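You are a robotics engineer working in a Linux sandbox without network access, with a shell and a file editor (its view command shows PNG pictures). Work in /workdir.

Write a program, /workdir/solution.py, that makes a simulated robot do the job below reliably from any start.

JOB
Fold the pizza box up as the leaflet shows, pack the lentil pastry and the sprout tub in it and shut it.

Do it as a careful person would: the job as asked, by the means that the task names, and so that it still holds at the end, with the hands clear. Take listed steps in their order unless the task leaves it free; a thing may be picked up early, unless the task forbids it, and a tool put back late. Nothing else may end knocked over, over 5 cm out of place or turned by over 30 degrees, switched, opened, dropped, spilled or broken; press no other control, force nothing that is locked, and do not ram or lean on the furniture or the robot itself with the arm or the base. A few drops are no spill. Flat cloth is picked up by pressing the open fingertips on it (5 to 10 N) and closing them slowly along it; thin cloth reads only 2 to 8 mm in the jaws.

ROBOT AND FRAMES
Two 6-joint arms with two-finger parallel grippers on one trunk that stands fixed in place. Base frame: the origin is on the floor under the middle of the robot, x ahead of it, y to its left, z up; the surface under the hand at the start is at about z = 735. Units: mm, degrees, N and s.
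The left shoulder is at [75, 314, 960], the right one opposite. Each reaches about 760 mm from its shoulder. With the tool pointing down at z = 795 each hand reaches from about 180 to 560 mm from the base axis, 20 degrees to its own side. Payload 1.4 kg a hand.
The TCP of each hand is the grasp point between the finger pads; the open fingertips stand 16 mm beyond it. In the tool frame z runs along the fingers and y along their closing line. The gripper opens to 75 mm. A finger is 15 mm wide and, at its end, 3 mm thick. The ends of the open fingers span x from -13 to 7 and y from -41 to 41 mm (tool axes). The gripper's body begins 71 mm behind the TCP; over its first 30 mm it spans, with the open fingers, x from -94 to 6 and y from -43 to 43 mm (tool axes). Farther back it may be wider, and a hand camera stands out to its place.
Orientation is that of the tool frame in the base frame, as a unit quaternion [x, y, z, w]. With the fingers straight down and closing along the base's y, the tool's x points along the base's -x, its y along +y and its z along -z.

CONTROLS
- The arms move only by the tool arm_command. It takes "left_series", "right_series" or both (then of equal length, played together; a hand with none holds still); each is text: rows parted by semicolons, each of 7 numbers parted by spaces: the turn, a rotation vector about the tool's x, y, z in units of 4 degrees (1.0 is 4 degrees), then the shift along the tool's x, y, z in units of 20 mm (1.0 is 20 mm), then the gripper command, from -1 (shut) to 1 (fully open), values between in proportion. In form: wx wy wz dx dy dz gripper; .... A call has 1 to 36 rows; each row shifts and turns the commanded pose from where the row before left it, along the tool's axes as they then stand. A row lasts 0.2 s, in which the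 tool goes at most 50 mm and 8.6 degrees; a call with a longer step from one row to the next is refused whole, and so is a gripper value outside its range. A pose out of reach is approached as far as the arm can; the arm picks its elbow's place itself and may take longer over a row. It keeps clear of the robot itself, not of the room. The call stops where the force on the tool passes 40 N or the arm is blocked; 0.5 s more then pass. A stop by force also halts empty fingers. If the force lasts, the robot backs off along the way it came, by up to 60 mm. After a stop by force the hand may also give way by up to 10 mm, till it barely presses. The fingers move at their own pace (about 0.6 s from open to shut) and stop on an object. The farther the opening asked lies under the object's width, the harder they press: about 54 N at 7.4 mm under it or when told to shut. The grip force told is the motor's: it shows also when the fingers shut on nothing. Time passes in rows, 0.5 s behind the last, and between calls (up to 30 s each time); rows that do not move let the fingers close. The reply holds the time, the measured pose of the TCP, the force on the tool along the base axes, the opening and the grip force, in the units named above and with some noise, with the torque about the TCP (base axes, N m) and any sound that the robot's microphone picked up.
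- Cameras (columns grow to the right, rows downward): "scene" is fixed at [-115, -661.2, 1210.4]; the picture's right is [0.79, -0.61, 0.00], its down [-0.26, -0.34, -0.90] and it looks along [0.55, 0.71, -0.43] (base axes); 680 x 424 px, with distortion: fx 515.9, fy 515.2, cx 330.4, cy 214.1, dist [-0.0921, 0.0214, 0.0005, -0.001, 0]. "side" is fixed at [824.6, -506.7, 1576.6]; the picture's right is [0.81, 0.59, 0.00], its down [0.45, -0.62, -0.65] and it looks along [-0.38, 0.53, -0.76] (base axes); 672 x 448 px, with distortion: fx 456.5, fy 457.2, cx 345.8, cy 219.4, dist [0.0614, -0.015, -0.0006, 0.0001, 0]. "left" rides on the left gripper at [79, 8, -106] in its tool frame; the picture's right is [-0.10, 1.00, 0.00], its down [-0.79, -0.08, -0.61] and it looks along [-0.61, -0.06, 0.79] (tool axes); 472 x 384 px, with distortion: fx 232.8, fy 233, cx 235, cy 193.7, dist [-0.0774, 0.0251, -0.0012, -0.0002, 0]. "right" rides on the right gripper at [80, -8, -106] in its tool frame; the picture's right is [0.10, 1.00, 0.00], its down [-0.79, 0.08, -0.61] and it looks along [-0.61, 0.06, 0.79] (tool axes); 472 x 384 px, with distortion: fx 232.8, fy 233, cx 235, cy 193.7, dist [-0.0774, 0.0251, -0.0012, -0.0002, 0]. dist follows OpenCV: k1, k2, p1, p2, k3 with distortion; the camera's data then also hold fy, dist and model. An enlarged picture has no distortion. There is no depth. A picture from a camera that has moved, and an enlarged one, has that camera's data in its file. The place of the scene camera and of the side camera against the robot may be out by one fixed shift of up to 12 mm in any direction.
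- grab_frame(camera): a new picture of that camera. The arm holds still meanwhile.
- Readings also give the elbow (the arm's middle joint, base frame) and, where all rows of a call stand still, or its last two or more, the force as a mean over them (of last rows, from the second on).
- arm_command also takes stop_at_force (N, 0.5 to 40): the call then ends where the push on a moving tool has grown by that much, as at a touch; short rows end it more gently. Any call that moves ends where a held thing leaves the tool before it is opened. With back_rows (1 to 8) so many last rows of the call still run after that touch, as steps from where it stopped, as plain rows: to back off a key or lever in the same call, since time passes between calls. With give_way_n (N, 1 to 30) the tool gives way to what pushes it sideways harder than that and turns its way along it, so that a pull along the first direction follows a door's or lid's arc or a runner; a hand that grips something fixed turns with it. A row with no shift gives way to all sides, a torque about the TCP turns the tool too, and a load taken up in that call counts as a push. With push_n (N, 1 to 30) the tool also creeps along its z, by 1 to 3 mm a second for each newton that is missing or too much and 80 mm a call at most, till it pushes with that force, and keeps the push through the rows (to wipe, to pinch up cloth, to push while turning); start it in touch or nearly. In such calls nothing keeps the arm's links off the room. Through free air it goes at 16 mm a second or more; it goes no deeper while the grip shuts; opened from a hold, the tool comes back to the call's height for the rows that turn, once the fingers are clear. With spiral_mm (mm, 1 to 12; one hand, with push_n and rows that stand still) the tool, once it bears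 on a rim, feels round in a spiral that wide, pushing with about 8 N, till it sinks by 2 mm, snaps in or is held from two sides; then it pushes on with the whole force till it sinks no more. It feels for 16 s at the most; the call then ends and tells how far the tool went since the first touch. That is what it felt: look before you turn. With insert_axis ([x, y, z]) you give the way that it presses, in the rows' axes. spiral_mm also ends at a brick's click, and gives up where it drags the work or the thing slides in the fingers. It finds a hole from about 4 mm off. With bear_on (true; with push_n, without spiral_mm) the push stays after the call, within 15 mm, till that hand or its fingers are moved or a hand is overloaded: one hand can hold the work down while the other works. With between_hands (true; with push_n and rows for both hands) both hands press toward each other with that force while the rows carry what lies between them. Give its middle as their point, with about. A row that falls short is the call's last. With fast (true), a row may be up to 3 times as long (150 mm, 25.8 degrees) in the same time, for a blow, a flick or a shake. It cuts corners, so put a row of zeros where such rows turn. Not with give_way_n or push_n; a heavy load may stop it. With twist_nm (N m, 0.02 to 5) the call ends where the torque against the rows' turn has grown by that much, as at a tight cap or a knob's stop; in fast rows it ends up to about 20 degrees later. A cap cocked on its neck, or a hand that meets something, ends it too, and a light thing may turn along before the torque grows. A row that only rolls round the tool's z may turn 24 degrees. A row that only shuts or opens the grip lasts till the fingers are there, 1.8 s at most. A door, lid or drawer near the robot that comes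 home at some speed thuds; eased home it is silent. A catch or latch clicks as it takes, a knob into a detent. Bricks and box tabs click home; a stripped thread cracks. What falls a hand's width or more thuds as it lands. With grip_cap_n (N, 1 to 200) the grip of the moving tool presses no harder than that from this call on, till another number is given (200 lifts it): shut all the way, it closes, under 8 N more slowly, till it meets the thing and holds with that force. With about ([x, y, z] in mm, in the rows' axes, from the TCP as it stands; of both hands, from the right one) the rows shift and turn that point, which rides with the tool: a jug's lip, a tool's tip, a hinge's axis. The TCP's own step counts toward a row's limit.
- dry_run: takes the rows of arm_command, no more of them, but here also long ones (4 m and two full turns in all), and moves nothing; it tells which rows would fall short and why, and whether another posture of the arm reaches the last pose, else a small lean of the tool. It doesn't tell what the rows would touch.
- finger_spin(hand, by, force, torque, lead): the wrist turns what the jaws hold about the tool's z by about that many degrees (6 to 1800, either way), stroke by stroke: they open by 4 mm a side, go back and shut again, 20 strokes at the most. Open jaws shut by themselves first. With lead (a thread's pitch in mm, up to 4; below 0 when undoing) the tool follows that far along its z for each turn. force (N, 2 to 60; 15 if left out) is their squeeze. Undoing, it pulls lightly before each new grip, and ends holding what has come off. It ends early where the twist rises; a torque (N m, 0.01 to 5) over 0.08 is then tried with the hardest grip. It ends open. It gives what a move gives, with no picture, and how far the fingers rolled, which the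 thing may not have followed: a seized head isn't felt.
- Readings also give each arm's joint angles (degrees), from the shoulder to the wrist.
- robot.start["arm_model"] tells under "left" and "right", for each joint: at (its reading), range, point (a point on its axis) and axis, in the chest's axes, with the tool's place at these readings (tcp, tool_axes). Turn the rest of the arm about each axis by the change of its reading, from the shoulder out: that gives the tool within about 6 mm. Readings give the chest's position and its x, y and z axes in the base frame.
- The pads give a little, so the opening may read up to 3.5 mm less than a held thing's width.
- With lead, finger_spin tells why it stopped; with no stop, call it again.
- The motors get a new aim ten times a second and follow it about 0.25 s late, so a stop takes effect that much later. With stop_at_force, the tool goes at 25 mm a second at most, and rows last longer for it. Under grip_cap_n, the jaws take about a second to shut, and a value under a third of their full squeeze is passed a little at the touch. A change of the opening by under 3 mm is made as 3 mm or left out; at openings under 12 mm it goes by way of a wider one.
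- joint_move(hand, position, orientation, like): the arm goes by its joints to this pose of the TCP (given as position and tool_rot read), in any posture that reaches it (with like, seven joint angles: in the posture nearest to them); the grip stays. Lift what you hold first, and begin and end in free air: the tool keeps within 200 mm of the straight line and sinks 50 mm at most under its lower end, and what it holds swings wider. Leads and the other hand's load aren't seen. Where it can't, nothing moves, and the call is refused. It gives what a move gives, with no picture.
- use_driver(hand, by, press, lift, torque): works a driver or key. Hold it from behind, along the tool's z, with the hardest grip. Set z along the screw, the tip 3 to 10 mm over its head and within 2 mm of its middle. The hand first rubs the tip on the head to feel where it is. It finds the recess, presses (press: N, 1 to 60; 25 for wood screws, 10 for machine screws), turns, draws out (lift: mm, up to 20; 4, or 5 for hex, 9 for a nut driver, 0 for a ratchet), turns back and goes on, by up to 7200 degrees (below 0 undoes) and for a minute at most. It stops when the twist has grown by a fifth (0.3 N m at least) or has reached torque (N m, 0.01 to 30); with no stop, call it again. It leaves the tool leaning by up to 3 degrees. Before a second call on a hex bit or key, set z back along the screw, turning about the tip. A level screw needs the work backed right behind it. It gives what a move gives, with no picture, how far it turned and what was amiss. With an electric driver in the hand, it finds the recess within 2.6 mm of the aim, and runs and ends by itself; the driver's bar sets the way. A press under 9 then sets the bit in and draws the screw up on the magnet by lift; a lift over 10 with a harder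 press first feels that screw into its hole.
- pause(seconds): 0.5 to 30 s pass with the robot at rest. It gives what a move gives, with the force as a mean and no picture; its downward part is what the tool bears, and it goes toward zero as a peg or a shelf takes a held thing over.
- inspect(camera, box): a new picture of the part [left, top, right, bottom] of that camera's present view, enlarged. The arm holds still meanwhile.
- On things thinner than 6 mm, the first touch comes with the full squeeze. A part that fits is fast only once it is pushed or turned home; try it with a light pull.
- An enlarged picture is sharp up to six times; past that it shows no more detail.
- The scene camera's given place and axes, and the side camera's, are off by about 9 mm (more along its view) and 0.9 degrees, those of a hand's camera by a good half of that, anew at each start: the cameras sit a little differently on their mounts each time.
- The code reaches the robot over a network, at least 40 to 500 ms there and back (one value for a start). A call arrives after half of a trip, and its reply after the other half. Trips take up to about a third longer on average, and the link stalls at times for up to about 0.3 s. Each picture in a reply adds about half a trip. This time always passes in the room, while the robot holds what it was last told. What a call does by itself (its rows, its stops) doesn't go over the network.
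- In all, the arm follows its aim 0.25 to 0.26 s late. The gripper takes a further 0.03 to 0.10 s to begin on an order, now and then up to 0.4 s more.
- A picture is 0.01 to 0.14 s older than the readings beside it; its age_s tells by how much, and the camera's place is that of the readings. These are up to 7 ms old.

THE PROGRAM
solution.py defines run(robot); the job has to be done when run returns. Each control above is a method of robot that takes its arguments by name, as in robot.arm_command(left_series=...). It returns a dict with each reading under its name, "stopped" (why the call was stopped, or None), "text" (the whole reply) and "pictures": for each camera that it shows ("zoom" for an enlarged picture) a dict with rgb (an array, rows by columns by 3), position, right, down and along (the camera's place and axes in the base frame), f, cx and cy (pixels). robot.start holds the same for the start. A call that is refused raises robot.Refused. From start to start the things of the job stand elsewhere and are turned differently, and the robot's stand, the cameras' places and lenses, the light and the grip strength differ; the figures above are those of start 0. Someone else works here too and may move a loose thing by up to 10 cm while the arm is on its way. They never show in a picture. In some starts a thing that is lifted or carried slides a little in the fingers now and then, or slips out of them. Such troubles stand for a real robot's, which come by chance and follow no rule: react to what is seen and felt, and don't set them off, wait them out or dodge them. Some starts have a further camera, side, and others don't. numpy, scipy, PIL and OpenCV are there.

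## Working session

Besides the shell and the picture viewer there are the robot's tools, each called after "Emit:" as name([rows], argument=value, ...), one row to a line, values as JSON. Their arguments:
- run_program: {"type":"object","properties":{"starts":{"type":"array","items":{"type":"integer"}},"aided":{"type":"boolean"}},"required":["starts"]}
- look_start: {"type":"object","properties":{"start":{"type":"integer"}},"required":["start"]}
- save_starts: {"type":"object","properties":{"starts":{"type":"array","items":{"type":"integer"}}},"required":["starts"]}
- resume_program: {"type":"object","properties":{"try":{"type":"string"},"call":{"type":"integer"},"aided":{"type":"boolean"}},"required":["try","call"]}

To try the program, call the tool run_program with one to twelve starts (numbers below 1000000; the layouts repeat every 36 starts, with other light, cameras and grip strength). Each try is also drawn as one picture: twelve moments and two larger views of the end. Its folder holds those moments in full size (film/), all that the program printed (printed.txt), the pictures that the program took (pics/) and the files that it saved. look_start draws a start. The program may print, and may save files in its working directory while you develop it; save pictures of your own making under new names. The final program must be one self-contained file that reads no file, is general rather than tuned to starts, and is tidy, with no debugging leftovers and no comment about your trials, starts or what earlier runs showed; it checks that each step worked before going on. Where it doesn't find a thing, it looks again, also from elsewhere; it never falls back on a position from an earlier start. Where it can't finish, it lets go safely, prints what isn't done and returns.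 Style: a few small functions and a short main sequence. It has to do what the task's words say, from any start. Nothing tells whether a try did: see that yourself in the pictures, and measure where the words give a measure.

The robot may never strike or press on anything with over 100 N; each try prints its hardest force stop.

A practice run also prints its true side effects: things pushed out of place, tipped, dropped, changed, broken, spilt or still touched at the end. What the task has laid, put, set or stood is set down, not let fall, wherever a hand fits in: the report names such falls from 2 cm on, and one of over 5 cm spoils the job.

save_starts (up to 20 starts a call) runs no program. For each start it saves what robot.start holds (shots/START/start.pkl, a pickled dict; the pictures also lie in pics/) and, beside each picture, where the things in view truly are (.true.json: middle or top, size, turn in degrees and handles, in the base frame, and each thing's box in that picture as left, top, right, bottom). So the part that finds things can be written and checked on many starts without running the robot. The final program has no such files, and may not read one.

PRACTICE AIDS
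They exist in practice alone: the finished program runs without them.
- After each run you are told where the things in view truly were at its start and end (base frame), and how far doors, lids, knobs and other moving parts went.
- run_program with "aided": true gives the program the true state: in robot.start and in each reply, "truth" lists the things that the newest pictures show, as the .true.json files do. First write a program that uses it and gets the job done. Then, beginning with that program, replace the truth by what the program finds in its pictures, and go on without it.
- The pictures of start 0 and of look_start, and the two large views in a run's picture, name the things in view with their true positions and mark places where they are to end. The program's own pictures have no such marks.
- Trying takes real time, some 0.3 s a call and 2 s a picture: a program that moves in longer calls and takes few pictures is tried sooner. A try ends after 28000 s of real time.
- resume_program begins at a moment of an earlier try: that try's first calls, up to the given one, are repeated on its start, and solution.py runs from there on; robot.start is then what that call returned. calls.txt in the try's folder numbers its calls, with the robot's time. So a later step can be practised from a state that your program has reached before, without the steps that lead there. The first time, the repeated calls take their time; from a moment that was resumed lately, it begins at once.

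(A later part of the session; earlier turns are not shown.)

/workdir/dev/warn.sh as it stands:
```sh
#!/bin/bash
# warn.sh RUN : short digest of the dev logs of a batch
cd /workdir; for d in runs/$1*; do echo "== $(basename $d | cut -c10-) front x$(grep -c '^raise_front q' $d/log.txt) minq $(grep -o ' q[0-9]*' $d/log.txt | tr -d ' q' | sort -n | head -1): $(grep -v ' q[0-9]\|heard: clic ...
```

Emit:
run_program(starts=[1305,1529,1566,1604,1641,1678,1715,1752,1789], aided=false)

```text
start 1305: the program ran to its end; ended at 1243 s after 703 calls; force stops 0; side effects: none; picture: runs/082_start1305/film.png
truly, at the start (base frame, mm): pizza box middle [395.0, -236.0, 736.0], turned -170.0 degrees; lentil pastry middle [271.0, 89.0, 749.0], turned -109.0 degrees; pizza box inside top [395.0, -238.0, 738.0], turned -170.0 degrees; sprout tub middle [446.0, 68.0, 752.0], turned -74.0 degrees; pizza box inner wall middle [366.0, -68.0, 736.0], turned to 0.0 degrees (shut 90.0, open 0.0); pizza box right side middle [286.0, -255.0, 736.0], turned to 0.0 degrees (shut 90.0, open 0.0); pizza box wall top middle [370.0, -95.0, 736.0], turned to -0.0 degrees (shut 90.0, open 0.0); pizza box right back ear middle [306.0, -368.0, 736.0], turned to 0.0 degrees (shut 90.0, open 0.0); pizza box back wall middle [415.0, -350.0, 736.0], turned to -0.0 degrees (shut 90.0, open 0.0); pizza box right front ear middle [266.0, -139.0, 736.0], turned to -0.0 degrees (shut 90.0, open 0.0); pizza box front wall middle [375.0, -122.0, 736.0], turned to -0.0 degrees (shut 90.0, open 0.0); pizza box left side middle [504.0, -217.0, 736.0], turned to 0.0 degrees (shut 90.0, open 0.0); pizza box left back ear middle [523.0, -331.0, 736.0], turned to 0.0 degrees (shut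 90.0, open 0.0); pizza box right lid wing middle [335.0, -479.0, 736.0], turned to 0.0 degrees (shut 90.0, open 0.0); pizza box lid middle [433.0, -459.0, 736.0], turned to 0.0 degrees (shut 90.0, open 0.0); pizza box left front ear middle [484.0, -101.0, 736.0], turned to -0.0 degrees (shut 90.0, open 0.0)
truly, at the end (base frame, mm): pizza box middle [382.0, -33.0, 736.0], turned -179.0 degrees; lentil pastry middle [345.0, -35.0, 752.0], turned -87.0 degrees; pizza box inside top [382.0, -34.0, 738.0], turned -179.0 degrees; sprout tub middle [418.0, -14.0, 755.0], turned -88.0 degrees; pizza box wall top middle [381.0, 56.0, 785.0], turned to 86.6 degrees (shut 90.0, open 0.0); pizza box front wall middle [381.0, 59.0, 761.0], turned to 89.4 degrees (shut 90.0, open 0.0); pizza box inner wall middle [381.0, 52.0, 761.0], turned to 92.5 degrees (shut 90.0, open 0.0); pizza box lid flap middle [381.0, 48.0, 763.0], turned to 86.6 degrees (shut 90.0, open 0.0); pizza box right front ear middle [323.0, 55.0, 761.0], turned to 89.6 degrees (shut 90.0, open 0.0); pizza box left front ear middle [439.0, 56.0, 761.0], turned to 89.6 degrees (shut 90.0, open 0.0); pizza box back wall middle [383.0, -125.0, 761.0], turned to 87.6 degrees (shut 90.0, open 0.0); pizza box right back ear middle [323.0, -122.0, 761.0], turned to 89.5 degrees (shut 90.0, open 0.0); pizza box lid middle [382.0, -40.0, 783.0], turned to 93.1 degrees (shut 90.0, open 0.0); pizza box left back ear middle [443.0, -120.0, 761.0], turned to 89.5 degrees (shut 90.0, open 0.0); pizza box right lid wing middle [300.0, -38.0, 765.0], turned to 90.7 degrees (shut 90.0, open 0.0); pizza box right side middle [295.0, -34.0, 761.0], turned to 89.3 degrees (shut 90.0, open 0.0)
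truly, parts that move: pizza box inner wall turns from 90 (shut) to 0 (open) degrees: 0 at the start, 0 to 108.3 on the way, 92.5 at the end; pizza box right side turns from 90 (shut) to 0 (open) degrees: 0 at the start, 0 to 142.2 on the way, 89.3 at the end; pizza box wall top turns from 90 (shut) to 0 (open) degrees: -0 at the start, -0.3 to 98 on the way, 86.6 at the end; pizza box right back ear turns from 90 (shut) to 0 (open) degrees: 0 at the start, -16.7 to 160.8 on the way, 89.5 at the end; pizza box back wall turns from 90 (shut) to 0 (open) degrees: -0 at the start, -5 to 90.5 on the way, 87.6 at the end; pizza box right front ear turns from 90 (shut) to 0 (open) degrees: -0 at the start, -16.8 to 137.6 on the way, 89.6 at the end; pizza box front wall turns from 90 (shut) to 0 (open) degrees: -0 at the start, -1.9 to 91.4 on the way, 89.4 at the end; pizza box left side turns from 90 (shut) to 0 (open) degrees: 0 at the start, 0 to 138 on the way, 89.3 at the end

start 1529: the program ran to its end; ended at 1276 s after 745 calls; force stops 0; side effects: none; picture: runs/082_start1529/film.png
truly, at the start (base frame, mm): pizza box middle [444.0, -94.0, 736.0], turned -168.0 degrees; lentil pastry middle [324.0, 207.0, 749.0], turned -111.0 degrees; pizza box inside top [444.0, -96.0, 738.0], turned -168.0 degrees; sprout tub middle [452.0, 178.0, 752.0], turned -75.0 degrees; pizza box inner wall middle [409.0, 72.0, 736.0], turned to 0.0 degrees (shut 90.0, open 0.0); pizza box wall top middle [415.0, 46.0, 736.0], turned to -0.0 degrees (shut 90.0, open 0.0); pizza box front wall middle [420.0, 19.0, 736.0], turned to -0.0 degrees (shut 90.0, open 0.0); pizza box right front ear middle [312.0, -1.0, 736.0], turned to -0.0 degrees (shut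 90.0, open 0.0); pizza box right lid wing middle [392.0, -339.0, 736.0], turned to 0.0 degrees (shut 90.0, open 0.0); pizza box left front ear middle [528.0, 43.0, 736.0], turned to -0.0 degrees (shut 90.0, open 0.0); pizza box right back ear middle [359.0, -229.0, 736.0], turned to 0.0 degrees (shut 90.0, open 0.0); pizza box lid flap middle [511.0, -419.0, 736.0], turned to 0.0 degrees (shut 90.0, open 0.0); pizza box lid middle [490.0, -316.0, 736.0], turned to 0.0 degrees (shut 90.0, open 0.0); pizza box right side middle [336.0, -117.0, 736.0], turned to 0.0 degrees (shut 90.0, open 0.0); pizza box back wall middle [467.0, -208.0, 736.0], turned to -0.0 degrees (shut 90.0, open 0.0); pizza box left side middle [552.0, -72.0, 736.0], turned to 0.0 degrees (shut 90.0, open 0.0)
truly, at the end (base frame, mm): pizza box middle [380.0, -51.0, 736.0], turned 179.0 degrees; lentil pastry middle [342.0, -55.0, 752.0], turned 87.0 degrees; pizza box inside top [380.0, -53.0, 738.0], turned 179.0 degrees; sprout tub middle [414.0, -36.0, 755.0], turned -103.0 degrees; pizza box wall top middle [381.0, 38.0, 785.0], turned to 87.4 degrees (shut 90.0, open 0.0); pizza box front wall middle [381.0, 41.0, 761.0], turned to 89.4 degrees (shut 90.0, open 0.0); pizza box right front ear middle [323.0, 38.0, 761.0], turned to 89.6 degrees (shut 90.0, open 0.0); pizza box inner wall middle [381.0, 34.0, 761.0], turned to 91.8 degrees (shut 90.0, open 0.0); pizza box lid flap middle [381.0, 29.0, 763.0], turned to 86.4 degrees (shut 90.0, open 0.0); pizza box back wall middle [378.0, -144.0, 761.0], turned to 87.4 degrees (shut 90.0, open 0.0); pizza box left front ear middle [438.0, 37.0, 761.0], turned to 89.6 degrees (shut 90.0, open 0.0); pizza box right back ear middle [319.0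, -139.0, 761.0], turned to 89.5 degrees (shut 90.0, open 0.0); pizza box left back ear middle [438.0, -140.0, 761.0], turned to 89.5 degrees (shut 90.0, open 0.0); pizza box lid middle [380.0, -58.0, 783.0], turned to 93.3 degrees (shut 90.0, open 0.0); pizza box right lid wing middle [298.0, -54.0, 765.0], turned to 90.2 degrees (shut 90.0, open 0.0); pizza box right side middle [293.0, -50.0, 761.0], turned to 89.3 degrees (shut 90.0, open 0.0)
truly, parts that move: pizza box inner wall turns from 90 (shut) to 0 (open) degrees: 0 at the start, -0.1 to 109.6 on the way, 91.8 at the end; pizza box wall top turns from 90 (shut) to 0 (open) degrees: -0 at the start, -0.1 to 98.4 on the way, 87.4 at the end; pizza box front wall turns from 90 (shut) to 0 (open) degrees: -0 at the start, -3.9 to 90.6 on the way, 89.4 at the end; pizza box right front ear turns from 90 (shut) to 0 (open) degrees: -0 at the start, -23.8 to 138.4 on the way, 89.6 at the end; pizza box right lid wing turns from 90 (shut) to 0 (open) degrees: 0 at the start, 0 to 159.1 on the way, 90.2 at the end; pizza box left front ear turns from 90 (shut) to 0 (open) degrees: -0 at the start, -40.2 to 137.1 on the way, 89.6 at the end; pizza box right back ear turns from 90 (shut) to 0 (open) degrees: 0 at the start, -23.8 to 160 on the way, 89.5 at the end; pizza box lid flap turns from 90 (shut) to 0 (open) degrees: 0 at the start, -16.8 to 115.4 on the way, 86.4 at the end

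start 1566: the program ran to its end; ended at 1151 s after 709 calls; force stops 0; side effects: none; picture: runs/082_start1566/film.png
truly, at the start (base frame, mm): pizza box middle [476.0, -174.0, 736.0], turned -171.0 degrees; lentil pastry middle [404.0, 85.0, 749.0], turned -74.0 degrees; pizza box inside top [477.0, -175.0, 738.0], turned -171.0 degrees; sprout tub middle [531.0, 89.0, 752.0], turned -86.0 degrees; pizza box right side middle [367.0, -191.0, 736.0], turned to 0.0 degrees (shut 90.0, open 0.0); pizza box right back ear middle [386.0, -305.0, 736.0], turned to 0.0 degrees (shut 90.0, open 0.0); pizza box right front ear middle [348.0, -75.0, 736.0], turned to -0.0 degrees (shut 90.0, open 0.0); pizza box back wall middle [495.0, -288.0, 736.0], turned to -0.0 degrees (shut 90.0, open 0.0); pizza box right lid wing middle [414.0, -416.0, 736.0], turned to 0.0 degrees (shut 90.0, open 0.0); pizza box front wall middle [458.0, -59.0, 736.0], turned to -0.0 degrees (shut 90.0, open 0.0); pizza box inner wall middle [449.0, -6.0, 736.0], turned to 0.0 degrees (shut 90.0, open 0.0); pizza box wall top middle [453.0, -32.0, 736.0], turned to -0.0 degrees (shut 90.0, open 0.0); pizza box lid middle [513.0, -397.0, 736.0], turned to 0.0 degrees (shut 90.0, open 0.0); pizza box left side middle [585.0, -156.0, 736.0], turned to 0.0 degrees (shut 90.0, open 0.0); pizza box left back ear middle [604.0, -270.0, 736.0], turned to 0.0 degrees (shut 90.0, open 0.0); pizza box left front ear middle [567.0, -40.0, 736.0], turned to -0.0 degrees (shut 90.0, open 0.0)
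truly, at the end (base frame, mm): pizza box middle [374.0, -56.0, 736.0], turned -180.0 degrees; lentil pastry middle [337.0, -62.0, 752.0], turned -86.0 degrees; pizza box inside top [374.0, -58.0, 738.0], turned -180.0 degrees; sprout tub middle [409.0, -42.0, 755.0], turned -107.0 degrees; pizza box wall top middle [373.0, 32.0, 785.0], turned to 86.3 degrees (shut 90.0, open 0.0); pizza box front wall middle [373.0, 36.0, 761.0], turned to 89.4 degrees (shut 90.0, open 0.0); pizza box back wall middle [374.0, -149.0, 761.0], turned to 87.4 degrees (shut 90.0, open 0.0); pizza box inner wall middle [373.0, 28.0, 761.0], turned to 92.8 degrees (shut 90.0, open 0.0); pizza box right front ear middle [315.0, 32.0, 761.0], turned to 89.6 degrees (shut 90.0, open 0.0); pizza box lid flap middle [373.0, 24.0, 763.0], turned to 86.4 degrees (shut 90.0, open 0.0); pizza box right back ear middle [314.0, -145.0, 761.0], turned to 89.5 degrees (shut 90.0, open 0.0); pizza box left front ear middle [430.0, 33.0, 761.0], turned to 89.6 degrees (shut 90.0, open 0.0); pizza box left back ear middle [434.0, -144.0, 761.0], turned to 89.5 degrees (shut 90.0, open 0.0); pizza box lid middle [374.0, -63.0, 783.0], turned to 93.3 degrees (shut 90.0, open 0.0); pizza box right lid wing middle [292.0, -61.0, 765.0], turned to 90.6 degrees (shut 90.0, open 0.0); pizza box right side middle [287.0, -57.0, 761.0], turned to 89.3 degrees (shut 90.0, open 0.0)
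truly, parts that move: pizza box right side turns from 90 (shut) to 0 (open) degrees: 0 at the start, 0 to 147.1 on the way, 89.3 at the end; pizza box right back ear turns from 90 (shut) to 0 (open) degrees: 0 at the start, -29.3 to 160.7 on the way, 89.5 at the end; pizza box right front ear turns from 90 (shut) to 0 (open) degrees: -0 at the start, -29.3 to 138 on the way, 89.6 at the end; pizza box back wall turns from 90 (shut) to 0 (open) degrees: -0 at the start, -3.9 to 90.5 on the way, 87.4 at the end; pizza box right lid wing turns from 90 (shut) to 0 (open) degrees: 0 at the start, 0 to 157.2 on the way, 90.6 at the end; pizza box front wall turns from 90 (shut) to 0 (open) degrees: -0 at the start, -1.7 to 90.8 on the way, 89.4 at the end; pizza box inner wall turns from 90 (shut) to 0 (open) degrees: 0 at the start, 0 to 110.7 on the way, 92.8 at the end; pizza box wall top turns from 90 (shut) to 0 (open) degrees: -0 at the start, -0 to 98.3 on the way, 86.3 at the end

start 1604: the program ran to its end; ended at 1153 s after 736 calls; force stops 0; side effects: none; picture: runs/082_start1604/film.png
truly, at the start (base frame, mm): pizza box middle [457.0, -226.0, 736.0], turned 178.0 degrees; lentil pastry middle [359.0, 34.0, 749.0], turned -112.0 degrees; pizza box inside top [457.0, -228.0, 738.0], turned 178.0 degrees; sprout tub middle [544.0, 46.0, 752.0], turned -75.0 degrees; pizza box right side middle [346.0, -222.0, 736.0], turned to 0.0 degrees (shut 90.0, open 0.0); pizza box right back ear middle [342.0, -337.0, 736.0], turned to 0.0 degrees (shut 90.0, open 0.0); pizza box right front ear middle [351.0, -104.0, 736.0], turned to -0.0 degrees (shut 90.0, open 0.0); pizza box back wall middle [453.0, -342.0, 736.0], turned to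 -0.0 degrees (shut 90.0, open 0.0); pizza box front wall middle [461.0, -110.0, 736.0], turned to -0.0 degrees (shut 90.0, open 0.0); pizza box wall top middle [462.0, -83.0, 736.0], turned to -0.0 degrees (shut 90.0, open 0.0); pizza box right lid wing middle [348.0, -451.0, 736.0], turned to 0.0 degrees (shut 90.0, open 0.0); pizza box inner wall middle [463.0, -56.0, 736.0], turned to 0.0 degrees (shut 90.0, open 0.0); pizza box left side middle [567.0, -230.0, 736.0], turned to 0.0 degrees (shut 90.0, open 0.0); pizza box lid middle [448.0, -452.0, 736.0], turned to 0.0 degrees (shut 90.0, open 0.0); pizza box left back ear middle [563.0, -345.0, 736.0], turned to 0.0 degrees (shut 90.0, open 0.0); pizza box left front ear middle [572.0, -113.0, 736.0], turned to -0.0 degrees (shut 90.0, open 0.0)
truly, at the end (base frame, mm): pizza box middle [378.0, -53.0, 736.0], turned -179.0 degrees; lentil pastry middle [341.0, -62.0, 752.0], turned -90.0 degrees; pizza box inside top [378.0, -55.0, 738.0], turned -179.0 degrees; sprout tub middle [413.0, -40.0, 755.0], turned -93.0 degrees; pizza box wall top middle [378.0, 35.0, 785.0], turned to 86.2 degrees (shut 90.0, open 0.0); pizza box front wall middle [377.0, 39.0, 761.0], turned to 89.4 degrees (shut 90.0, open 0.0); pizza box inner wall middle [378.0, 32.0, 761.0], turned to 92.9 degrees (shut 90.0, open 0.0); pizza box back wall middle [379.0, -146.0, 761.0], turned to 87.4 degrees (shut 90.0, open 0.0); pizza box right front ear middle [320.0, 35.0, 761.0], turned to 89.6 degrees (shut 90.0, open 0.0); pizza box lid flap middle [378.0, 27.0, 762.0], turned to 86.2 degrees (shut 90.0, open 0.0); pizza box right back ear middle [319.0, -142.0, 761.0], turned to 89.5 degrees (shut 90.0, open 0.0); pizza box left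 front ear middle [435.0, 36.0, 761.0], turned to 89.6 degrees (shut 90.0, open 0.0); pizza box left back ear middle [439.0, -141.0, 761.0], turned to 89.4 degrees (shut 90.0, open 0.0); pizza box lid middle [378.0, -60.0, 783.0], turned to 93.5 degrees (shut 90.0, open 0.0); pizza box right lid wing middle [296.0, -58.0, 764.0], turned to 90.1 degrees (shut 90.0, open 0.0); pizza box right side middle [292.0, -54.0, 761.0], turned to 89.4 degrees (shut 90.0, open 0.0)
truly, parts that move: pizza box right side turns from 90 (shut) to 0 (open) degrees: 0 at the start, 0 to 146 on the way, 89.4 at the end; pizza box right back ear turns from 90 (shut) to 0 (open) degrees: 0 at the start, -27.4 to 160.3 on the way, 89.5 at the end; pizza box right front ear turns from 90 (shut) to 0 (open) degrees: -0 at the start, -27.5 to 137.5 on the way, 89.6 at the end; pizza box back wall turns from 90 (shut) to 0 (open) degrees: -0 at the start, -3 to 90.5 on the way, 87.4 at the end; pizza box front wall turns from 90 (shut) to 0 (open) degrees: -0 at the start, -1.9 to 90.8 on the way, 89.4 at the end; pizza box wall top turns from 90 (shut) to 0 (open) degrees: -0 at the start, -0.1 to 98.4 on the way, 86.2 at the end; pizza box right lid wing turns from 90 (shut) to 0 (open) degrees: 0 at the start, 0 to 158.9 on the way, 90.1 at the end; pizza box inner wall turns from 90 (shut) to 0 (open) degrees: 0 at the start, -0.1 to 108.4 on the way, 92.9 at the end

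start 1641: the program ran to its end; ended at 1442 s after 871 calls; force stops 1, the hardest at 40 N; side effects: none; picture: runs/082_start1641/film.png
truly, at the start (base frame, mm): pizza box middle [474.0, -83.0, 736.0], turned 160.0 degrees; lentil pastry middle [417.0, 220.0, 749.0], turned -96.0 degrees; pizza box inside top [473.0, -84.0, 738.0], turned 160.0 degrees; sprout tub middle [547.0, 221.0, 752.0], turned -89.0 degrees; pizza box lid flap middle [362.0, -395.0, 736.0], turned to 0.0 degrees (shut 90.0, open 0.0); pizza box right lid wing middle [302.0, -265.0, 736.0], turned to 0.0 degrees (shut 90.0, open 0.0); pizza box lid middle [398.0, -296.0, 736.0], turned to 0.0 degrees (shut 90.0, open 0.0); pizza box left lid wing middle [492.0, -333.0, 736.0], turned to 0.0 degrees (shut 90.0, open 0.0); pizza box right back ear middle [331.0, -154.0, 736.0], turned to 0.0 degrees (shut 90.0, open 0.0); pizza box back wall middle [435.0, -192.0, 736.0], turned to -0.0 degrees (shut 90.0, open 0.0); pizza box left back ear middle [539.0, -228.0, 736.0], turned to 0.0 degrees (shut 90.0, open 0.0)
truly, at the end (base frame, mm): pizza box middle [389.0, -54.0, 736.0], turned -180.0 degrees; lentil pastry middle [352.0, -60.0, 752.0], turned -89.0 degrees; pizza box inside top [389.0, -56.0, 738.0], turned -180.0 degrees; sprout tub middle [423.0, -38.0, 755.0], turned -123.0 degrees; pizza box wall top middle [389.0, 35.0, 785.0], turned to 87.2 degrees (shut 90.0, open 0.0); pizza box front wall middle [389.0, 38.0, 761.0], turned to 89.4 degrees (shut 90.0, open 0.0); pizza box inner wall middle [389.0, 31.0, 761.0], turned to 92.0 degrees (shut 90.0, open 0.0); pizza box right front ear middle [331.0, 34.0, 761.0], turned to 89.6 degrees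 (shut 90.0, open 0.0); pizza box back wall middle [389.0, -147.0, 761.0], turned to 87.5 degrees (shut 90.0, open 0.0); pizza box lid flap middle [389.0, 26.0, 762.0], turned to 86.2 degrees (shut 90.0, open 0.0); pizza box right back ear middle [330.0, -142.0, 761.0], turned to 89.6 degrees (shut 90.0, open 0.0); pizza box left front ear middle [446.0, 35.0, 761.0], turned to 89.6 degrees (shut 90.0, open 0.0); pizza box left back ear middle [449.0, -142.0, 761.0], turned to 89.4 degrees (shut 90.0, open 0.0); pizza box lid middle [389.0, -61.0, 783.0], turned to 93.5 degrees (shut 90.0, open 0.0); pizza box right lid wing middle [307.0, -58.0, 764.0], turned to 90.4 degrees (shut 90.0, open 0.0); pizza box right side middle [302.0, -54.0, 761.0], turned to 89.4 degrees (shut 90.0, open 0.0)
truly, parts that move: pizza box lid flap turns from 90 (shut) to 0 (open) degrees: 0 at the start, -17.4 to 114.8 on the way, 86.2 at the end; pizza box right lid wing turns from 90 (shut) to 0 (open) degrees: 0 at the start, 0 to 158.6 on the way, 90.4 at the end; pizza box lid turns from 90 (shut) to 0 (open) degrees: 0 at the start, -1.2 to 93.5 on the way, 93.5 at the end; pizza box left lid wing turns from 90 (shut) to 0 (open) degrees: 0 at the start, 0 to 158.8 on the way, 91 at the end; pizza box right back ear turns from 90 (shut) to 0 (open) degrees: 0 at the start, -18.5 to 160.7 on the way, 89.6 at the end; pizza box back wall turns from 90 (shut) to 0 (open) degrees: -0 at the start, -0.9 to 90.5 on the way, 87.5 at the end; pizza box left back ear turns from 90 (shut) to 0 (open) degrees: 0 at the start, -43 to 160.7 on the way, 89.4 at the end; pizza box right side turns from 90 (shut) to 0 (open) degrees: 0 at the start, 0 to 142.8 on the way, 89.4 at the end

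start 1678: the program ran to its end; ended at 1400 s after 751 calls; force stops 0; side effects: none; picture: runs/082_start1678/film.png
truly, at the start (base frame, mm): pizza box middle [409.0, -186.0, 736.0], turned 177.0 degrees; lentil pastry middle [306.0, 124.0, 749.0], turned -59.0 degrees; pizza box inside top [409.0, -188.0, 738.0], turned 177.0 degrees; sprout tub middle [458.0, 75.0, 752.0], turned -63.0 degrees; pizza box right side middle [299.0, -181.0, 736.0], turned to 0.0 degrees (shut 90.0, open 0.0); pizza box right back ear middle [293.0, -296.0, 736.0], turned to 0.0 degrees (shut 90.0, open 0.0); pizza box back wall middle [403.0, -302.0, 736.0], turned to -0.0 degrees (shut 90.0, open 0.0); pizza box right front ear middle [305.0, -63.0, 736.0], turned to -0.0 degrees (shut 90.0, open 0.0); pizza box front wall middle [415.0, -71.0, 736.0], turned to -0.0 degrees (shut 90.0, open 0.0); pizza box wall top middle [417.0, -43.0, 736.0], turned to -0.0 degrees (shut 90.0, open 0.0); pizza box inner wall middle [418.0, -17.0, 736.0], turned to 0.0 degrees (shut 90.0, open 0.0); pizza box left side middle [520.0, -192.0, 736.0], turned to 0.0 degrees (shut 90.0, open 0.0); pizza box left back ear middle [514.0, -307.0, 736.0], turned to 0.0 degrees (shut 90.0, open 0.0); pizza box right lid wing middle [297.0, -410.0, 736.0], turned to 0.0 degrees (shut 90.0, open 0.0); pizza box lid middle [398.0, -412.0, 736.0], turned to 0.0 degrees (shut 90.0, open 0.0); pizza box left front ear middle [526.0, -75.0, 736.0], turned to -0.0 degrees (shut 90.0, open 0.0)
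truly, at the end (base frame, mm): pizza box middle [383.0, -47.0, 736.0], turned -179.0 degrees; lentil pastry middle [346.0, -52.0, 752.0], turned -91.0 degrees; pizza box inside top [383.0, -49.0, 738.0], turned -179.0 degrees; sprout tub middle [420.0, -33.0, 755.0], turned -78.0 degrees; pizza box wall top middle [382.0, 41.0, 785.0], turned to 86.9 degrees (shut 90.0, open 0.0); pizza box front wall middle [382.0, 45.0, 761.0], turned to 89.4 degrees (shut 90.0, open 0.0); pizza box inner wall middle [382.0, 38.0, 761.0], turned to 92.2 degrees (shut 90.0, open 0.0); pizza box right front ear middle [324.0, 40.0, 761.0], turned to 89.6 degrees (shut 90.0, open 0.0); pizza box lid flap middle [382.0, 33.0, 762.0], turned to 86.3 degrees (shut 90.0, open 0.0); pizza box left front ear middle [439.0, 42.0, 761.0], turned to 89.6 degrees (shut 90.0, open 0.0); pizza box back wall middle [385.0, -140.0, 761.0], turned to 87.5 degrees (shut 90.0, open 0.0); pizza box right back ear middle [325.0, -136.0, 761.0], turned to 89.7 degrees (shut 90.0, open 0.0); pizza box left back ear middle [444.0, -134.0, 761.0], turned to 89.7 degrees (shut 90.0, open 0.0); pizza box lid middle [383.0, -54.0, 783.0], turned to 93.4 degrees (shut 90.0, open 0.0); pizza box right lid wing middle [301.0, -53.0, 764.0], turned to 90.8 degrees (shut 90.0, open 0.0); pizza box right side middle [296.0, -48.0, 761.0], turned to 89.3 degrees (shut 90.0, open 0.0)
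truly, parts that move: pizza box right side turns from 90 (shut) to 0 (open) degrees: 0 at the start, 0 to 142 on the way, 89.3 at the end; pizza box right back ear turns from 90 (shut) to 0 (open) degrees: 0 at the start, -16.3 to 160.7 on the way, 89.7 at the end; pizza box back wall turns from 90 (shut) to 0 (open) degrees: -0 at the start, -2 to 90.5 on the way, 87.5 at the end; pizza box right front ear turns from 90 (shut) to 0 (open) degrees: -0 at the start, -16.3 to 137.9 on the way, 89.6 at the end; pizza box front wall turns from 90 (shut) to 0 (open) degrees: -0 at the start, -0.3 to 90.8 on the way, 89.4 at the end; pizza box wall top turns from 90 (shut) to 0 (open) degrees: -0 at the start, -0.3 to 98.5 on the way, 86.9 at the end; pizza box inner wall turns from 90 (shut) to 0 (open) degrees: 0 at the start, 0 to 107.8 on the way, 92.2 at the end; pizza box left side turns from 90 (shut) to 0 (open) degrees: 0 at the start, 0 to 150.3 on the way, 89.4 at the end

start 1715: the program ran to its end; ended at 1135 s after 722 calls; force stops 0; side effects: none; picture: runs/082_start1715/film.png
truly, at the start (base frame, mm): pizza box middle [477.0, -187.0, 736.0], turned -178.0 degrees; lentil pastry middle [409.0, 91.0, 749.0], turned -97.0 degrees; pizza box inside top [478.0, -189.0, 738.0], turned -178.0 degrees; sprout tub middle [557.0, 119.0, 752.0], turned -87.0 degrees; pizza box right side middle [367.0, -190.0, 736.0], turned to 0.0 degrees (shut 90.0, open 0.0); pizza box right back ear middle [370.0, -306.0, 736.0], turned to 0.0 degrees (shut 90.0, open 0.0); pizza box right front ear middle [364.0, -73.0, 736.0], turned to -0.0 degrees (shut 90.0, open 0.0); pizza box back wall middle [481.0, -303.0, 736.0], turned to -0.0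 degrees (shut 90.0, open 0.0); pizza box front wall middle [474.0, -72.0, 736.0], turned to -0.0 degrees (shut 90.0, open 0.0); pizza box wall top middle [474.0, -44.0, 736.0], turned to -0.0 degrees (shut 90.0, open 0.0); pizza box right lid wing middle [383.0, -419.0, 736.0], turned to 0.0 degrees (shut 90.0, open 0.0); pizza box inner wall middle [473.0, -17.0, 736.0], turned to 0.0 degrees (shut 90.0, open 0.0); pizza box left side middle [588.0, -184.0, 736.0], turned to 0.0 degrees (shut 90.0, open 0.0); pizza box lid middle [484.0, -414.0, 736.0], turned to 0.0 degrees (shut 90.0, open 0.0); pizza box left back ear middle [591.0, -300.0, 736.0], turned to 0.0 degrees (shut 90.0, open 0.0); pizza box left front ear middle [585.0, -67.0, 736.0], turned to -0.0 degrees (shut 90.0, open 0.0)
truly, at the end (base frame, mm): pizza box middle [381.0, -50.0, 736.0], turned -179.0 degrees; lentil pastry middle [345.0, -58.0, 752.0], turned -91.0 degrees; pizza box inside top [381.0, -52.0, 738.0], turned -179.0 degrees; sprout tub middle [415.0, -36.0, 755.0], turned -111.0 degrees; pizza box wall top middle [379.0, 38.0, 785.0], turned to 86.3 degrees (shut 90.0, open 0.0); pizza box front wall middle [379.0, 42.0, 761.0], turned to 89.4 degrees (shut 90.0, open 0.0); pizza box inner wall middle [379.0, 34.0, 761.0], turned to 92.8 degrees (shut 90.0, open 0.0); pizza box right front ear middle [321.0, 37.0, 761.0], turned to 89.6 degrees (shut 90.0, open 0.0); pizza box lid flap middle [379.0, 30.0, 763.0], turned to 86.4 degrees (shut 90.0, open 0.0); pizza box back wall middle [383.0, -143.0, 761.0], turned to 87.4 degrees (shut 90.0, open 0.0); pizza box right back ear middle [323.0, -140.0, 761.0], turned to 89.5 degrees (shut 90.0, open 0.0); pizza box left front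 ear middle [436.0, 39.0, 761.0], turned to 89.6 degrees (shut 90.0, open 0.0); pizza box left back ear middle [443.0, -137.0, 761.0], turned to 89.4 degrees (shut 90.0, open 0.0); pizza box lid middle [381.0, -57.0, 783.0], turned to 93.3 degrees (shut 90.0, open 0.0); pizza box right lid wing middle [299.0, -56.0, 765.0], turned to 90.5 degrees (shut 90.0, open 0.0); pizza box right side middle [294.0, -52.0, 761.0], turned to 89.3 degrees (shut 90.0, open 0.0)
truly, parts that move: pizza box right side turns from 90 (shut) to 0 (open) degrees: 0 at the start, 0 to 144.1 on the way, 89.3 at the end; pizza box right back ear turns from 90 (shut) to 0 (open) degrees: 0 at the start, -22 to 160.8 on the way, 89.5 at the end; pizza box right front ear turns from 90 (shut) to 0 (open) degrees: -0 at the start, -22 to 137.7 on the way, 89.6 at the end; pizza box back wall turns from 90 (shut) to 0 (open) degrees: -0 at the start, -2.1 to 90.5 on the way, 87.4 at the end; pizza box front wall turns from 90 (shut) to 0 (open) degrees: -0 at the start, -0.6 to 90.8 on the way, 89.4 at the end; pizza box wall top turns from 90 (shut) to 0 (open) degrees: -0 at the start, -0.3 to 98.3 on the way, 86.3 at the end; pizza box right lid wing turns from 90 (shut) to 0 (open) degrees: 0 at the start, 0 to 159.5 on the way, 90.5 at the end; pizza box inner wall turns from 90 (shut) to 0 (open) degrees: 0 at the start, 0 to 109.2 on the way, 92.8 at the end

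start 1752: the program ran to its end; ended at 295 s after 173 calls; force stops 0; side effects: lentil pie broken; picture: runs/082_start1752/film.png
truly, at the start (base frame, mm): pizza box middle [463.0, -129.0, 736.0], turned 162.0 degrees; lentil pastry middle [360.0, 138.0, 749.0], turned -117.0 degrees; pizza box inside top [462.0, -130.0, 738.0], turned 162.0 degrees; sprout tub middle [531.0, 177.0, 752.0], turned -98.0 degrees; pizza box lid flap middle [359.0, -444.0, 736.0], turned to 0.0 degrees (shut 90.0, open 0.0); pizza box lid middle [392.0, -344.0, 736.0], turned to 0.0 degrees (shut 90.0, open 0.0); pizza box right lid wing middle [296.0, -315.0, 736.0], turned to 0.0 degrees (shut 90.0, open 0.0); pizza box left lid wing middle [487.0, -378.0, 736.0], turned to 0.0 degrees (shut 90.0, open 0.0); pizza box back wall middle [427.0, -239.0, 736.0], turned to -0.0 degrees (shut 90.0, open 0.0); pizza box right back ear middle [322.0, -204.0, 736.0], turned to 0.0 degrees (shut 90.0, open 0.0); pizza box left back ear middle [532.0, -273.0, 736.0], turned to 0.0 degrees (shut 90.0, open 0.0)
truly, at the end (base frame, mm): pizza box middle [463.0, -129.0, 736.0], turned 162.0 degrees; lentil pastry middle [329.0, 104.0, 743.0], turned -128.0 degrees; pizza box inside top [462.0, -130.0, 738.0], turned 162.0 degrees; sprout tub middle [526.0, 210.0, 752.0], turned -94.0 degrees; pizza box right front ear middle [394.0, 17.0, 736.0], turned to -0.0 degrees (shut 90.0, open 0.0); pizza box inner wall middle [516.0, 33.0, 736.0], turned to 0.0 degrees (shut 90.0, open 0.0); pizza box wall top middle [507.0, 7.0, 736.0], turned to -0.0 degrees (shut 90.0, open 0.0); pizza box right side middle [358.0, -94.0, 736.0], turned to 0.0 degrees (shut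 90.0, open 0.0); pizza box front wall middle [499.0, -19.0, 736.0], turned to -0.0 degrees (shut 90.0, open 0.0); pizza box lid middle [392.0, -344.0, 736.0], turned to 0.0 degrees (shut 90.0, open 0.0); pizza box right lid wing middle [296.0, -315.0, 736.0], turned to 0.0 degrees (shut 90.0, open 0.0); pizza box back wall middle [427.0, -239.0, 736.0], turned to -0.0 degrees (shut 90.0, open 0.0); pizza box lid flap middle [359.0, -444.0, 736.0], turned to 0.0 degrees (shut 90.0, open 0.0); pizza box left lid wing middle [487.0, -378.0, 736.0], turned to 0.0 degrees (shut 90.0, open 0.0); pizza box right back ear middle [322.0, -204.0, 736.0], turned to 0.0 degrees (shut 90.0, open 0.0); pizza box left back ear middle [532.0, -273.0, 736.0], turned to 0.0 degrees (shut 90.0, open 0.0)
truly, parts that move: pizza box lid flap turns from 90 (shut) to 0 (open) degrees: 0 at the start, 0 to 0 on the way, 0 at the end; pizza box lid turns from 90 (shut) to 0 (open) degrees: 0 at the start, 0 to 0 on the way, 0 at the end; pizza box right lid wing turns from 90 (shut) to 0 (open) degrees: 0 at the start, 0 to 0 on the way, 0 at the end; pizza box left lid wing turns from 90 (shut) to 0 (open) degrees: 0 at the start, 0 to 0 on the way, 0 at the end; pizza box back wall turns from 90 (shut) to 0 (open) degrees: -0 at the start, -0 to -0 on the way, -0 at the end; pizza box right back ear turns from 90 (shut) to 0 (open) degrees: 0 at the start, 0 to 0 on the way, 0 at the end; pizza box left back ear turns from 90 (shut) to 0 (open) degrees: 0 at the start, 0 to 0 on the way, 0 at the end; pizza box right side turns from 90 (shut) to 0 (open) degrees: 0 at the start, 0 to 0 on the way, 0 at the end

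start 1789: the program ran to its end; ended at 1262 s after 719 calls; force stops 0; side effects: none; picture: runs/082_start1789/film.png
truly, at the start (base frame, mm): pizza box middle [452.0, -132.0, 736.0], turned -178.0 degrees; lentil pastry middle [371.0, 158.0, 749.0], turned -90.0 degrees; pizza box inside top [452.0, -133.0, 738.0], turned -178.0 degrees; sprout tub middle [511.0, 155.0, 752.0], turned -105.0 degrees; pizza box right side middle [341.0, -136.0, 736.0], turned to 0.0 degrees (shut 90.0, open 0.0); pizza box right back ear middle [346.0, -251.0, 736.0], turned to 0.0 degrees (shut 90.0, open 0.0); pizza box back wall middle [457.0, -247.0, 736.0], turned to -0.0 degrees (shut 90.0, open 0.0); pizza box right front ear middle [336.0, -19.0, 736.0], turned to -0.0 degrees (shut 90.0, open 0.0); pizza box front wall middle [447.0, -16.0, 736.0], turned to -0.0 degrees (shut 90.0, open 0.0); pizza box wall top middle [446.0, 12.0, 736.0], turned to -0.0 degrees (shut 90.0, open 0.0); pizza box right lid wing middle [361.0, -365.0, 736.0], turned to 0.0 degrees (shut 90.0, open 0.0); pizza box left side middle [562.0, -127.0, 736.0], turned to 0.0 degrees (shut 90.0, open 0.0); pizza box lid middle [461.0, -358.0, 736.0], turned to 0.0 degrees (shut 90.0, open 0.0); pizza box inner wall middle [445.0, 38.0, 736.0], turned to 0.0 degrees (shut 90.0, open 0.0); pizza box left back ear middle [567.0, -242.0, 736.0], turned to 0.0 degrees (shut 90.0, open 0.0); pizza box left front ear middle [557.0, -10.0, 736.0], turned to -0.0 degrees (shut 90.0, open 0.0)
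truly, at the end (base frame, mm): pizza box middle [392.0, -57.0, 736.0], turned -178.0 degrees; lentil pastry middle [358.0, -62.0, 752.0], turned -89.0 degrees; pizza box inside top [392.0, -59.0, 738.0], turned -178.0 degrees; sprout tub middle [427.0, -43.0, 755.0], turned -130.0 degrees; pizza box wall top middle [390.0, 31.0, 785.0], turned to 88.7 degrees (shut 90.0, open 0.0); pizza box front wall middle [389.0, 35.0, 761.0], turned to 89.4 degrees (shut 90.0, open 0.0); pizza box inner wall middle [390.0, 27.0, 761.0], turned to 90.5 degrees (shut 90.0, open 0.0); pizza box back wall middle [394.0, -150.0, 761.0], turned to 88.2 degrees (shut 90.0, open 0.0); pizza box right back ear middle [335.0, -147.0, 761.0], turned to 90.4 degrees (shut 90.0, open 0.0); pizza box right front ear middle [332.0, 30.0, 761.0], turned to 89.6 degrees (shut 90.0, open 0.0); pizza box lid flap middle [390.0, 23.0, 759.0], turned to 86.0 degrees (shut 90.0, open 0.0); pizza box left front ear middle [447.0, 33.0, 761.0], turned to 89.6 degrees (shut 90.0, open 0.0); pizza box left back ear middle [454.0, -144.0, 761.0], turned to 90.4 degrees (shut 90.0, open 0.0); pizza box lid middle [392.0, -64.0, 782.0], turned to 93.8 degrees (shut 90.0, open 0.0); pizza box right lid wing middle [310.0, -63.0, 763.0], turned to 90.7 degrees (shut 90.0, open 0.0); pizza box right side middle [305.0, -60.0, 761.0], turned to 89.5 degrees (shut 90.0, open 0.0)
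truly, parts that move: pizza box right side turns from 90 (shut) to 0 (open) degrees: 0 at the start, 0 to 140.7 on the way, 89.5 at the end; pizza box right back ear turns from 90 (shut) to 0 (open) degrees: 0 at the start, -12.8 to 160.8 on the way, 90.4 at the end; pizza box back wall turns from 90 (shut) to 0 (open) degrees: -0 at the start, -0.9 to 90.5 on the way, 88.2 at the end; pizza box right front ear turns from 90 (shut) to 0 (open) degrees: -0 at the start, -12.8 to 136.6 on the way, 89.6 at the end; pizza box front wall turns from 90 (shut) to 0 (open) degrees: -0 at the start, -1.5 to 90.4 on the way, 89.4 at the end; pizza box wall top turns from 90 (shut) to 0 (open) degrees: -0 at the start, -1.3 to 102.9 on the way, 88.7 at the end; pizza box right lid wing turns from 90 (shut) to 0 (open) degrees: 0 at the start, 0 to 158.4 on the way, 90.7 at the end; pizza box left side turns from 90 (shut) to 0 (open) degrees: 0 at the start, 0 to 154.3 on the way, 89.5 at the end
```

```bash
cd /workdir; dev/warn.sh 082 | head -120; ls; ls runs 2>/dev/null | tail
```

```text
== 1305 front x1 minq 57: cal 92|edge 242.0|cal 51|  # 490 right hand OOR|
== 1529 front x1 minq 59: cal 94|edge 140.0|cal 93|
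== 1566 front x1 minq 74: cal 82|edge 258.0|cal 68|
== 1604 front x1 minq 64: cal 77|edge 256.0|cal 61|
== 1641 front x1 minq 70: cal 93|edge 248.0|get_ready: the blank would not slide within reach|cal 78|edge 248.0|cal 75|  # 528 stopped in row 2 (left hand): F 40 N|
== 1678 front x1 minq 71: cal 87|edge 140.0|cal 89|
== 1715 front x1 minq 68: cal 85|edge 260.0|cal 68|
== 1752 front x0 minq : cal 94|edge 254.0|move_food: the fingers did not get the lentil pastry|  # 78 stopped in row 3 (left hand): the held thing left the tool|move_food: the lentil pastry slipped out of the fingers|  # 87 stopped in row 3 (left hand): the held thing left the tool|move_food: the lentil pastry slipped out of the fingers|  # 102 stopped in row 4 (left hand): the held thing left the tool|move_food: the fingers did not get the lentil pastry|get_ready: the lentil pastry is still in the way|cal 94|edge 254.0|  # 147 stopped in row 3 (left hand): the held thing left the tool|move_food: the lentil pastry slipped out of the fingers|
== 1789 front x2 minq 71: cal 95|edge 246.0|cal 80|  # 468 stopped in row 1 (left hand): the held thing left the tool|
__pycache__
dev
pics
runs
shots
solution.py
src
start0
081_start1492
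082_start1305
082_start1529
082_start1566
082_start1604
082_start1641
082_start1678
082_start1715
082_start1752
082_start1789
```

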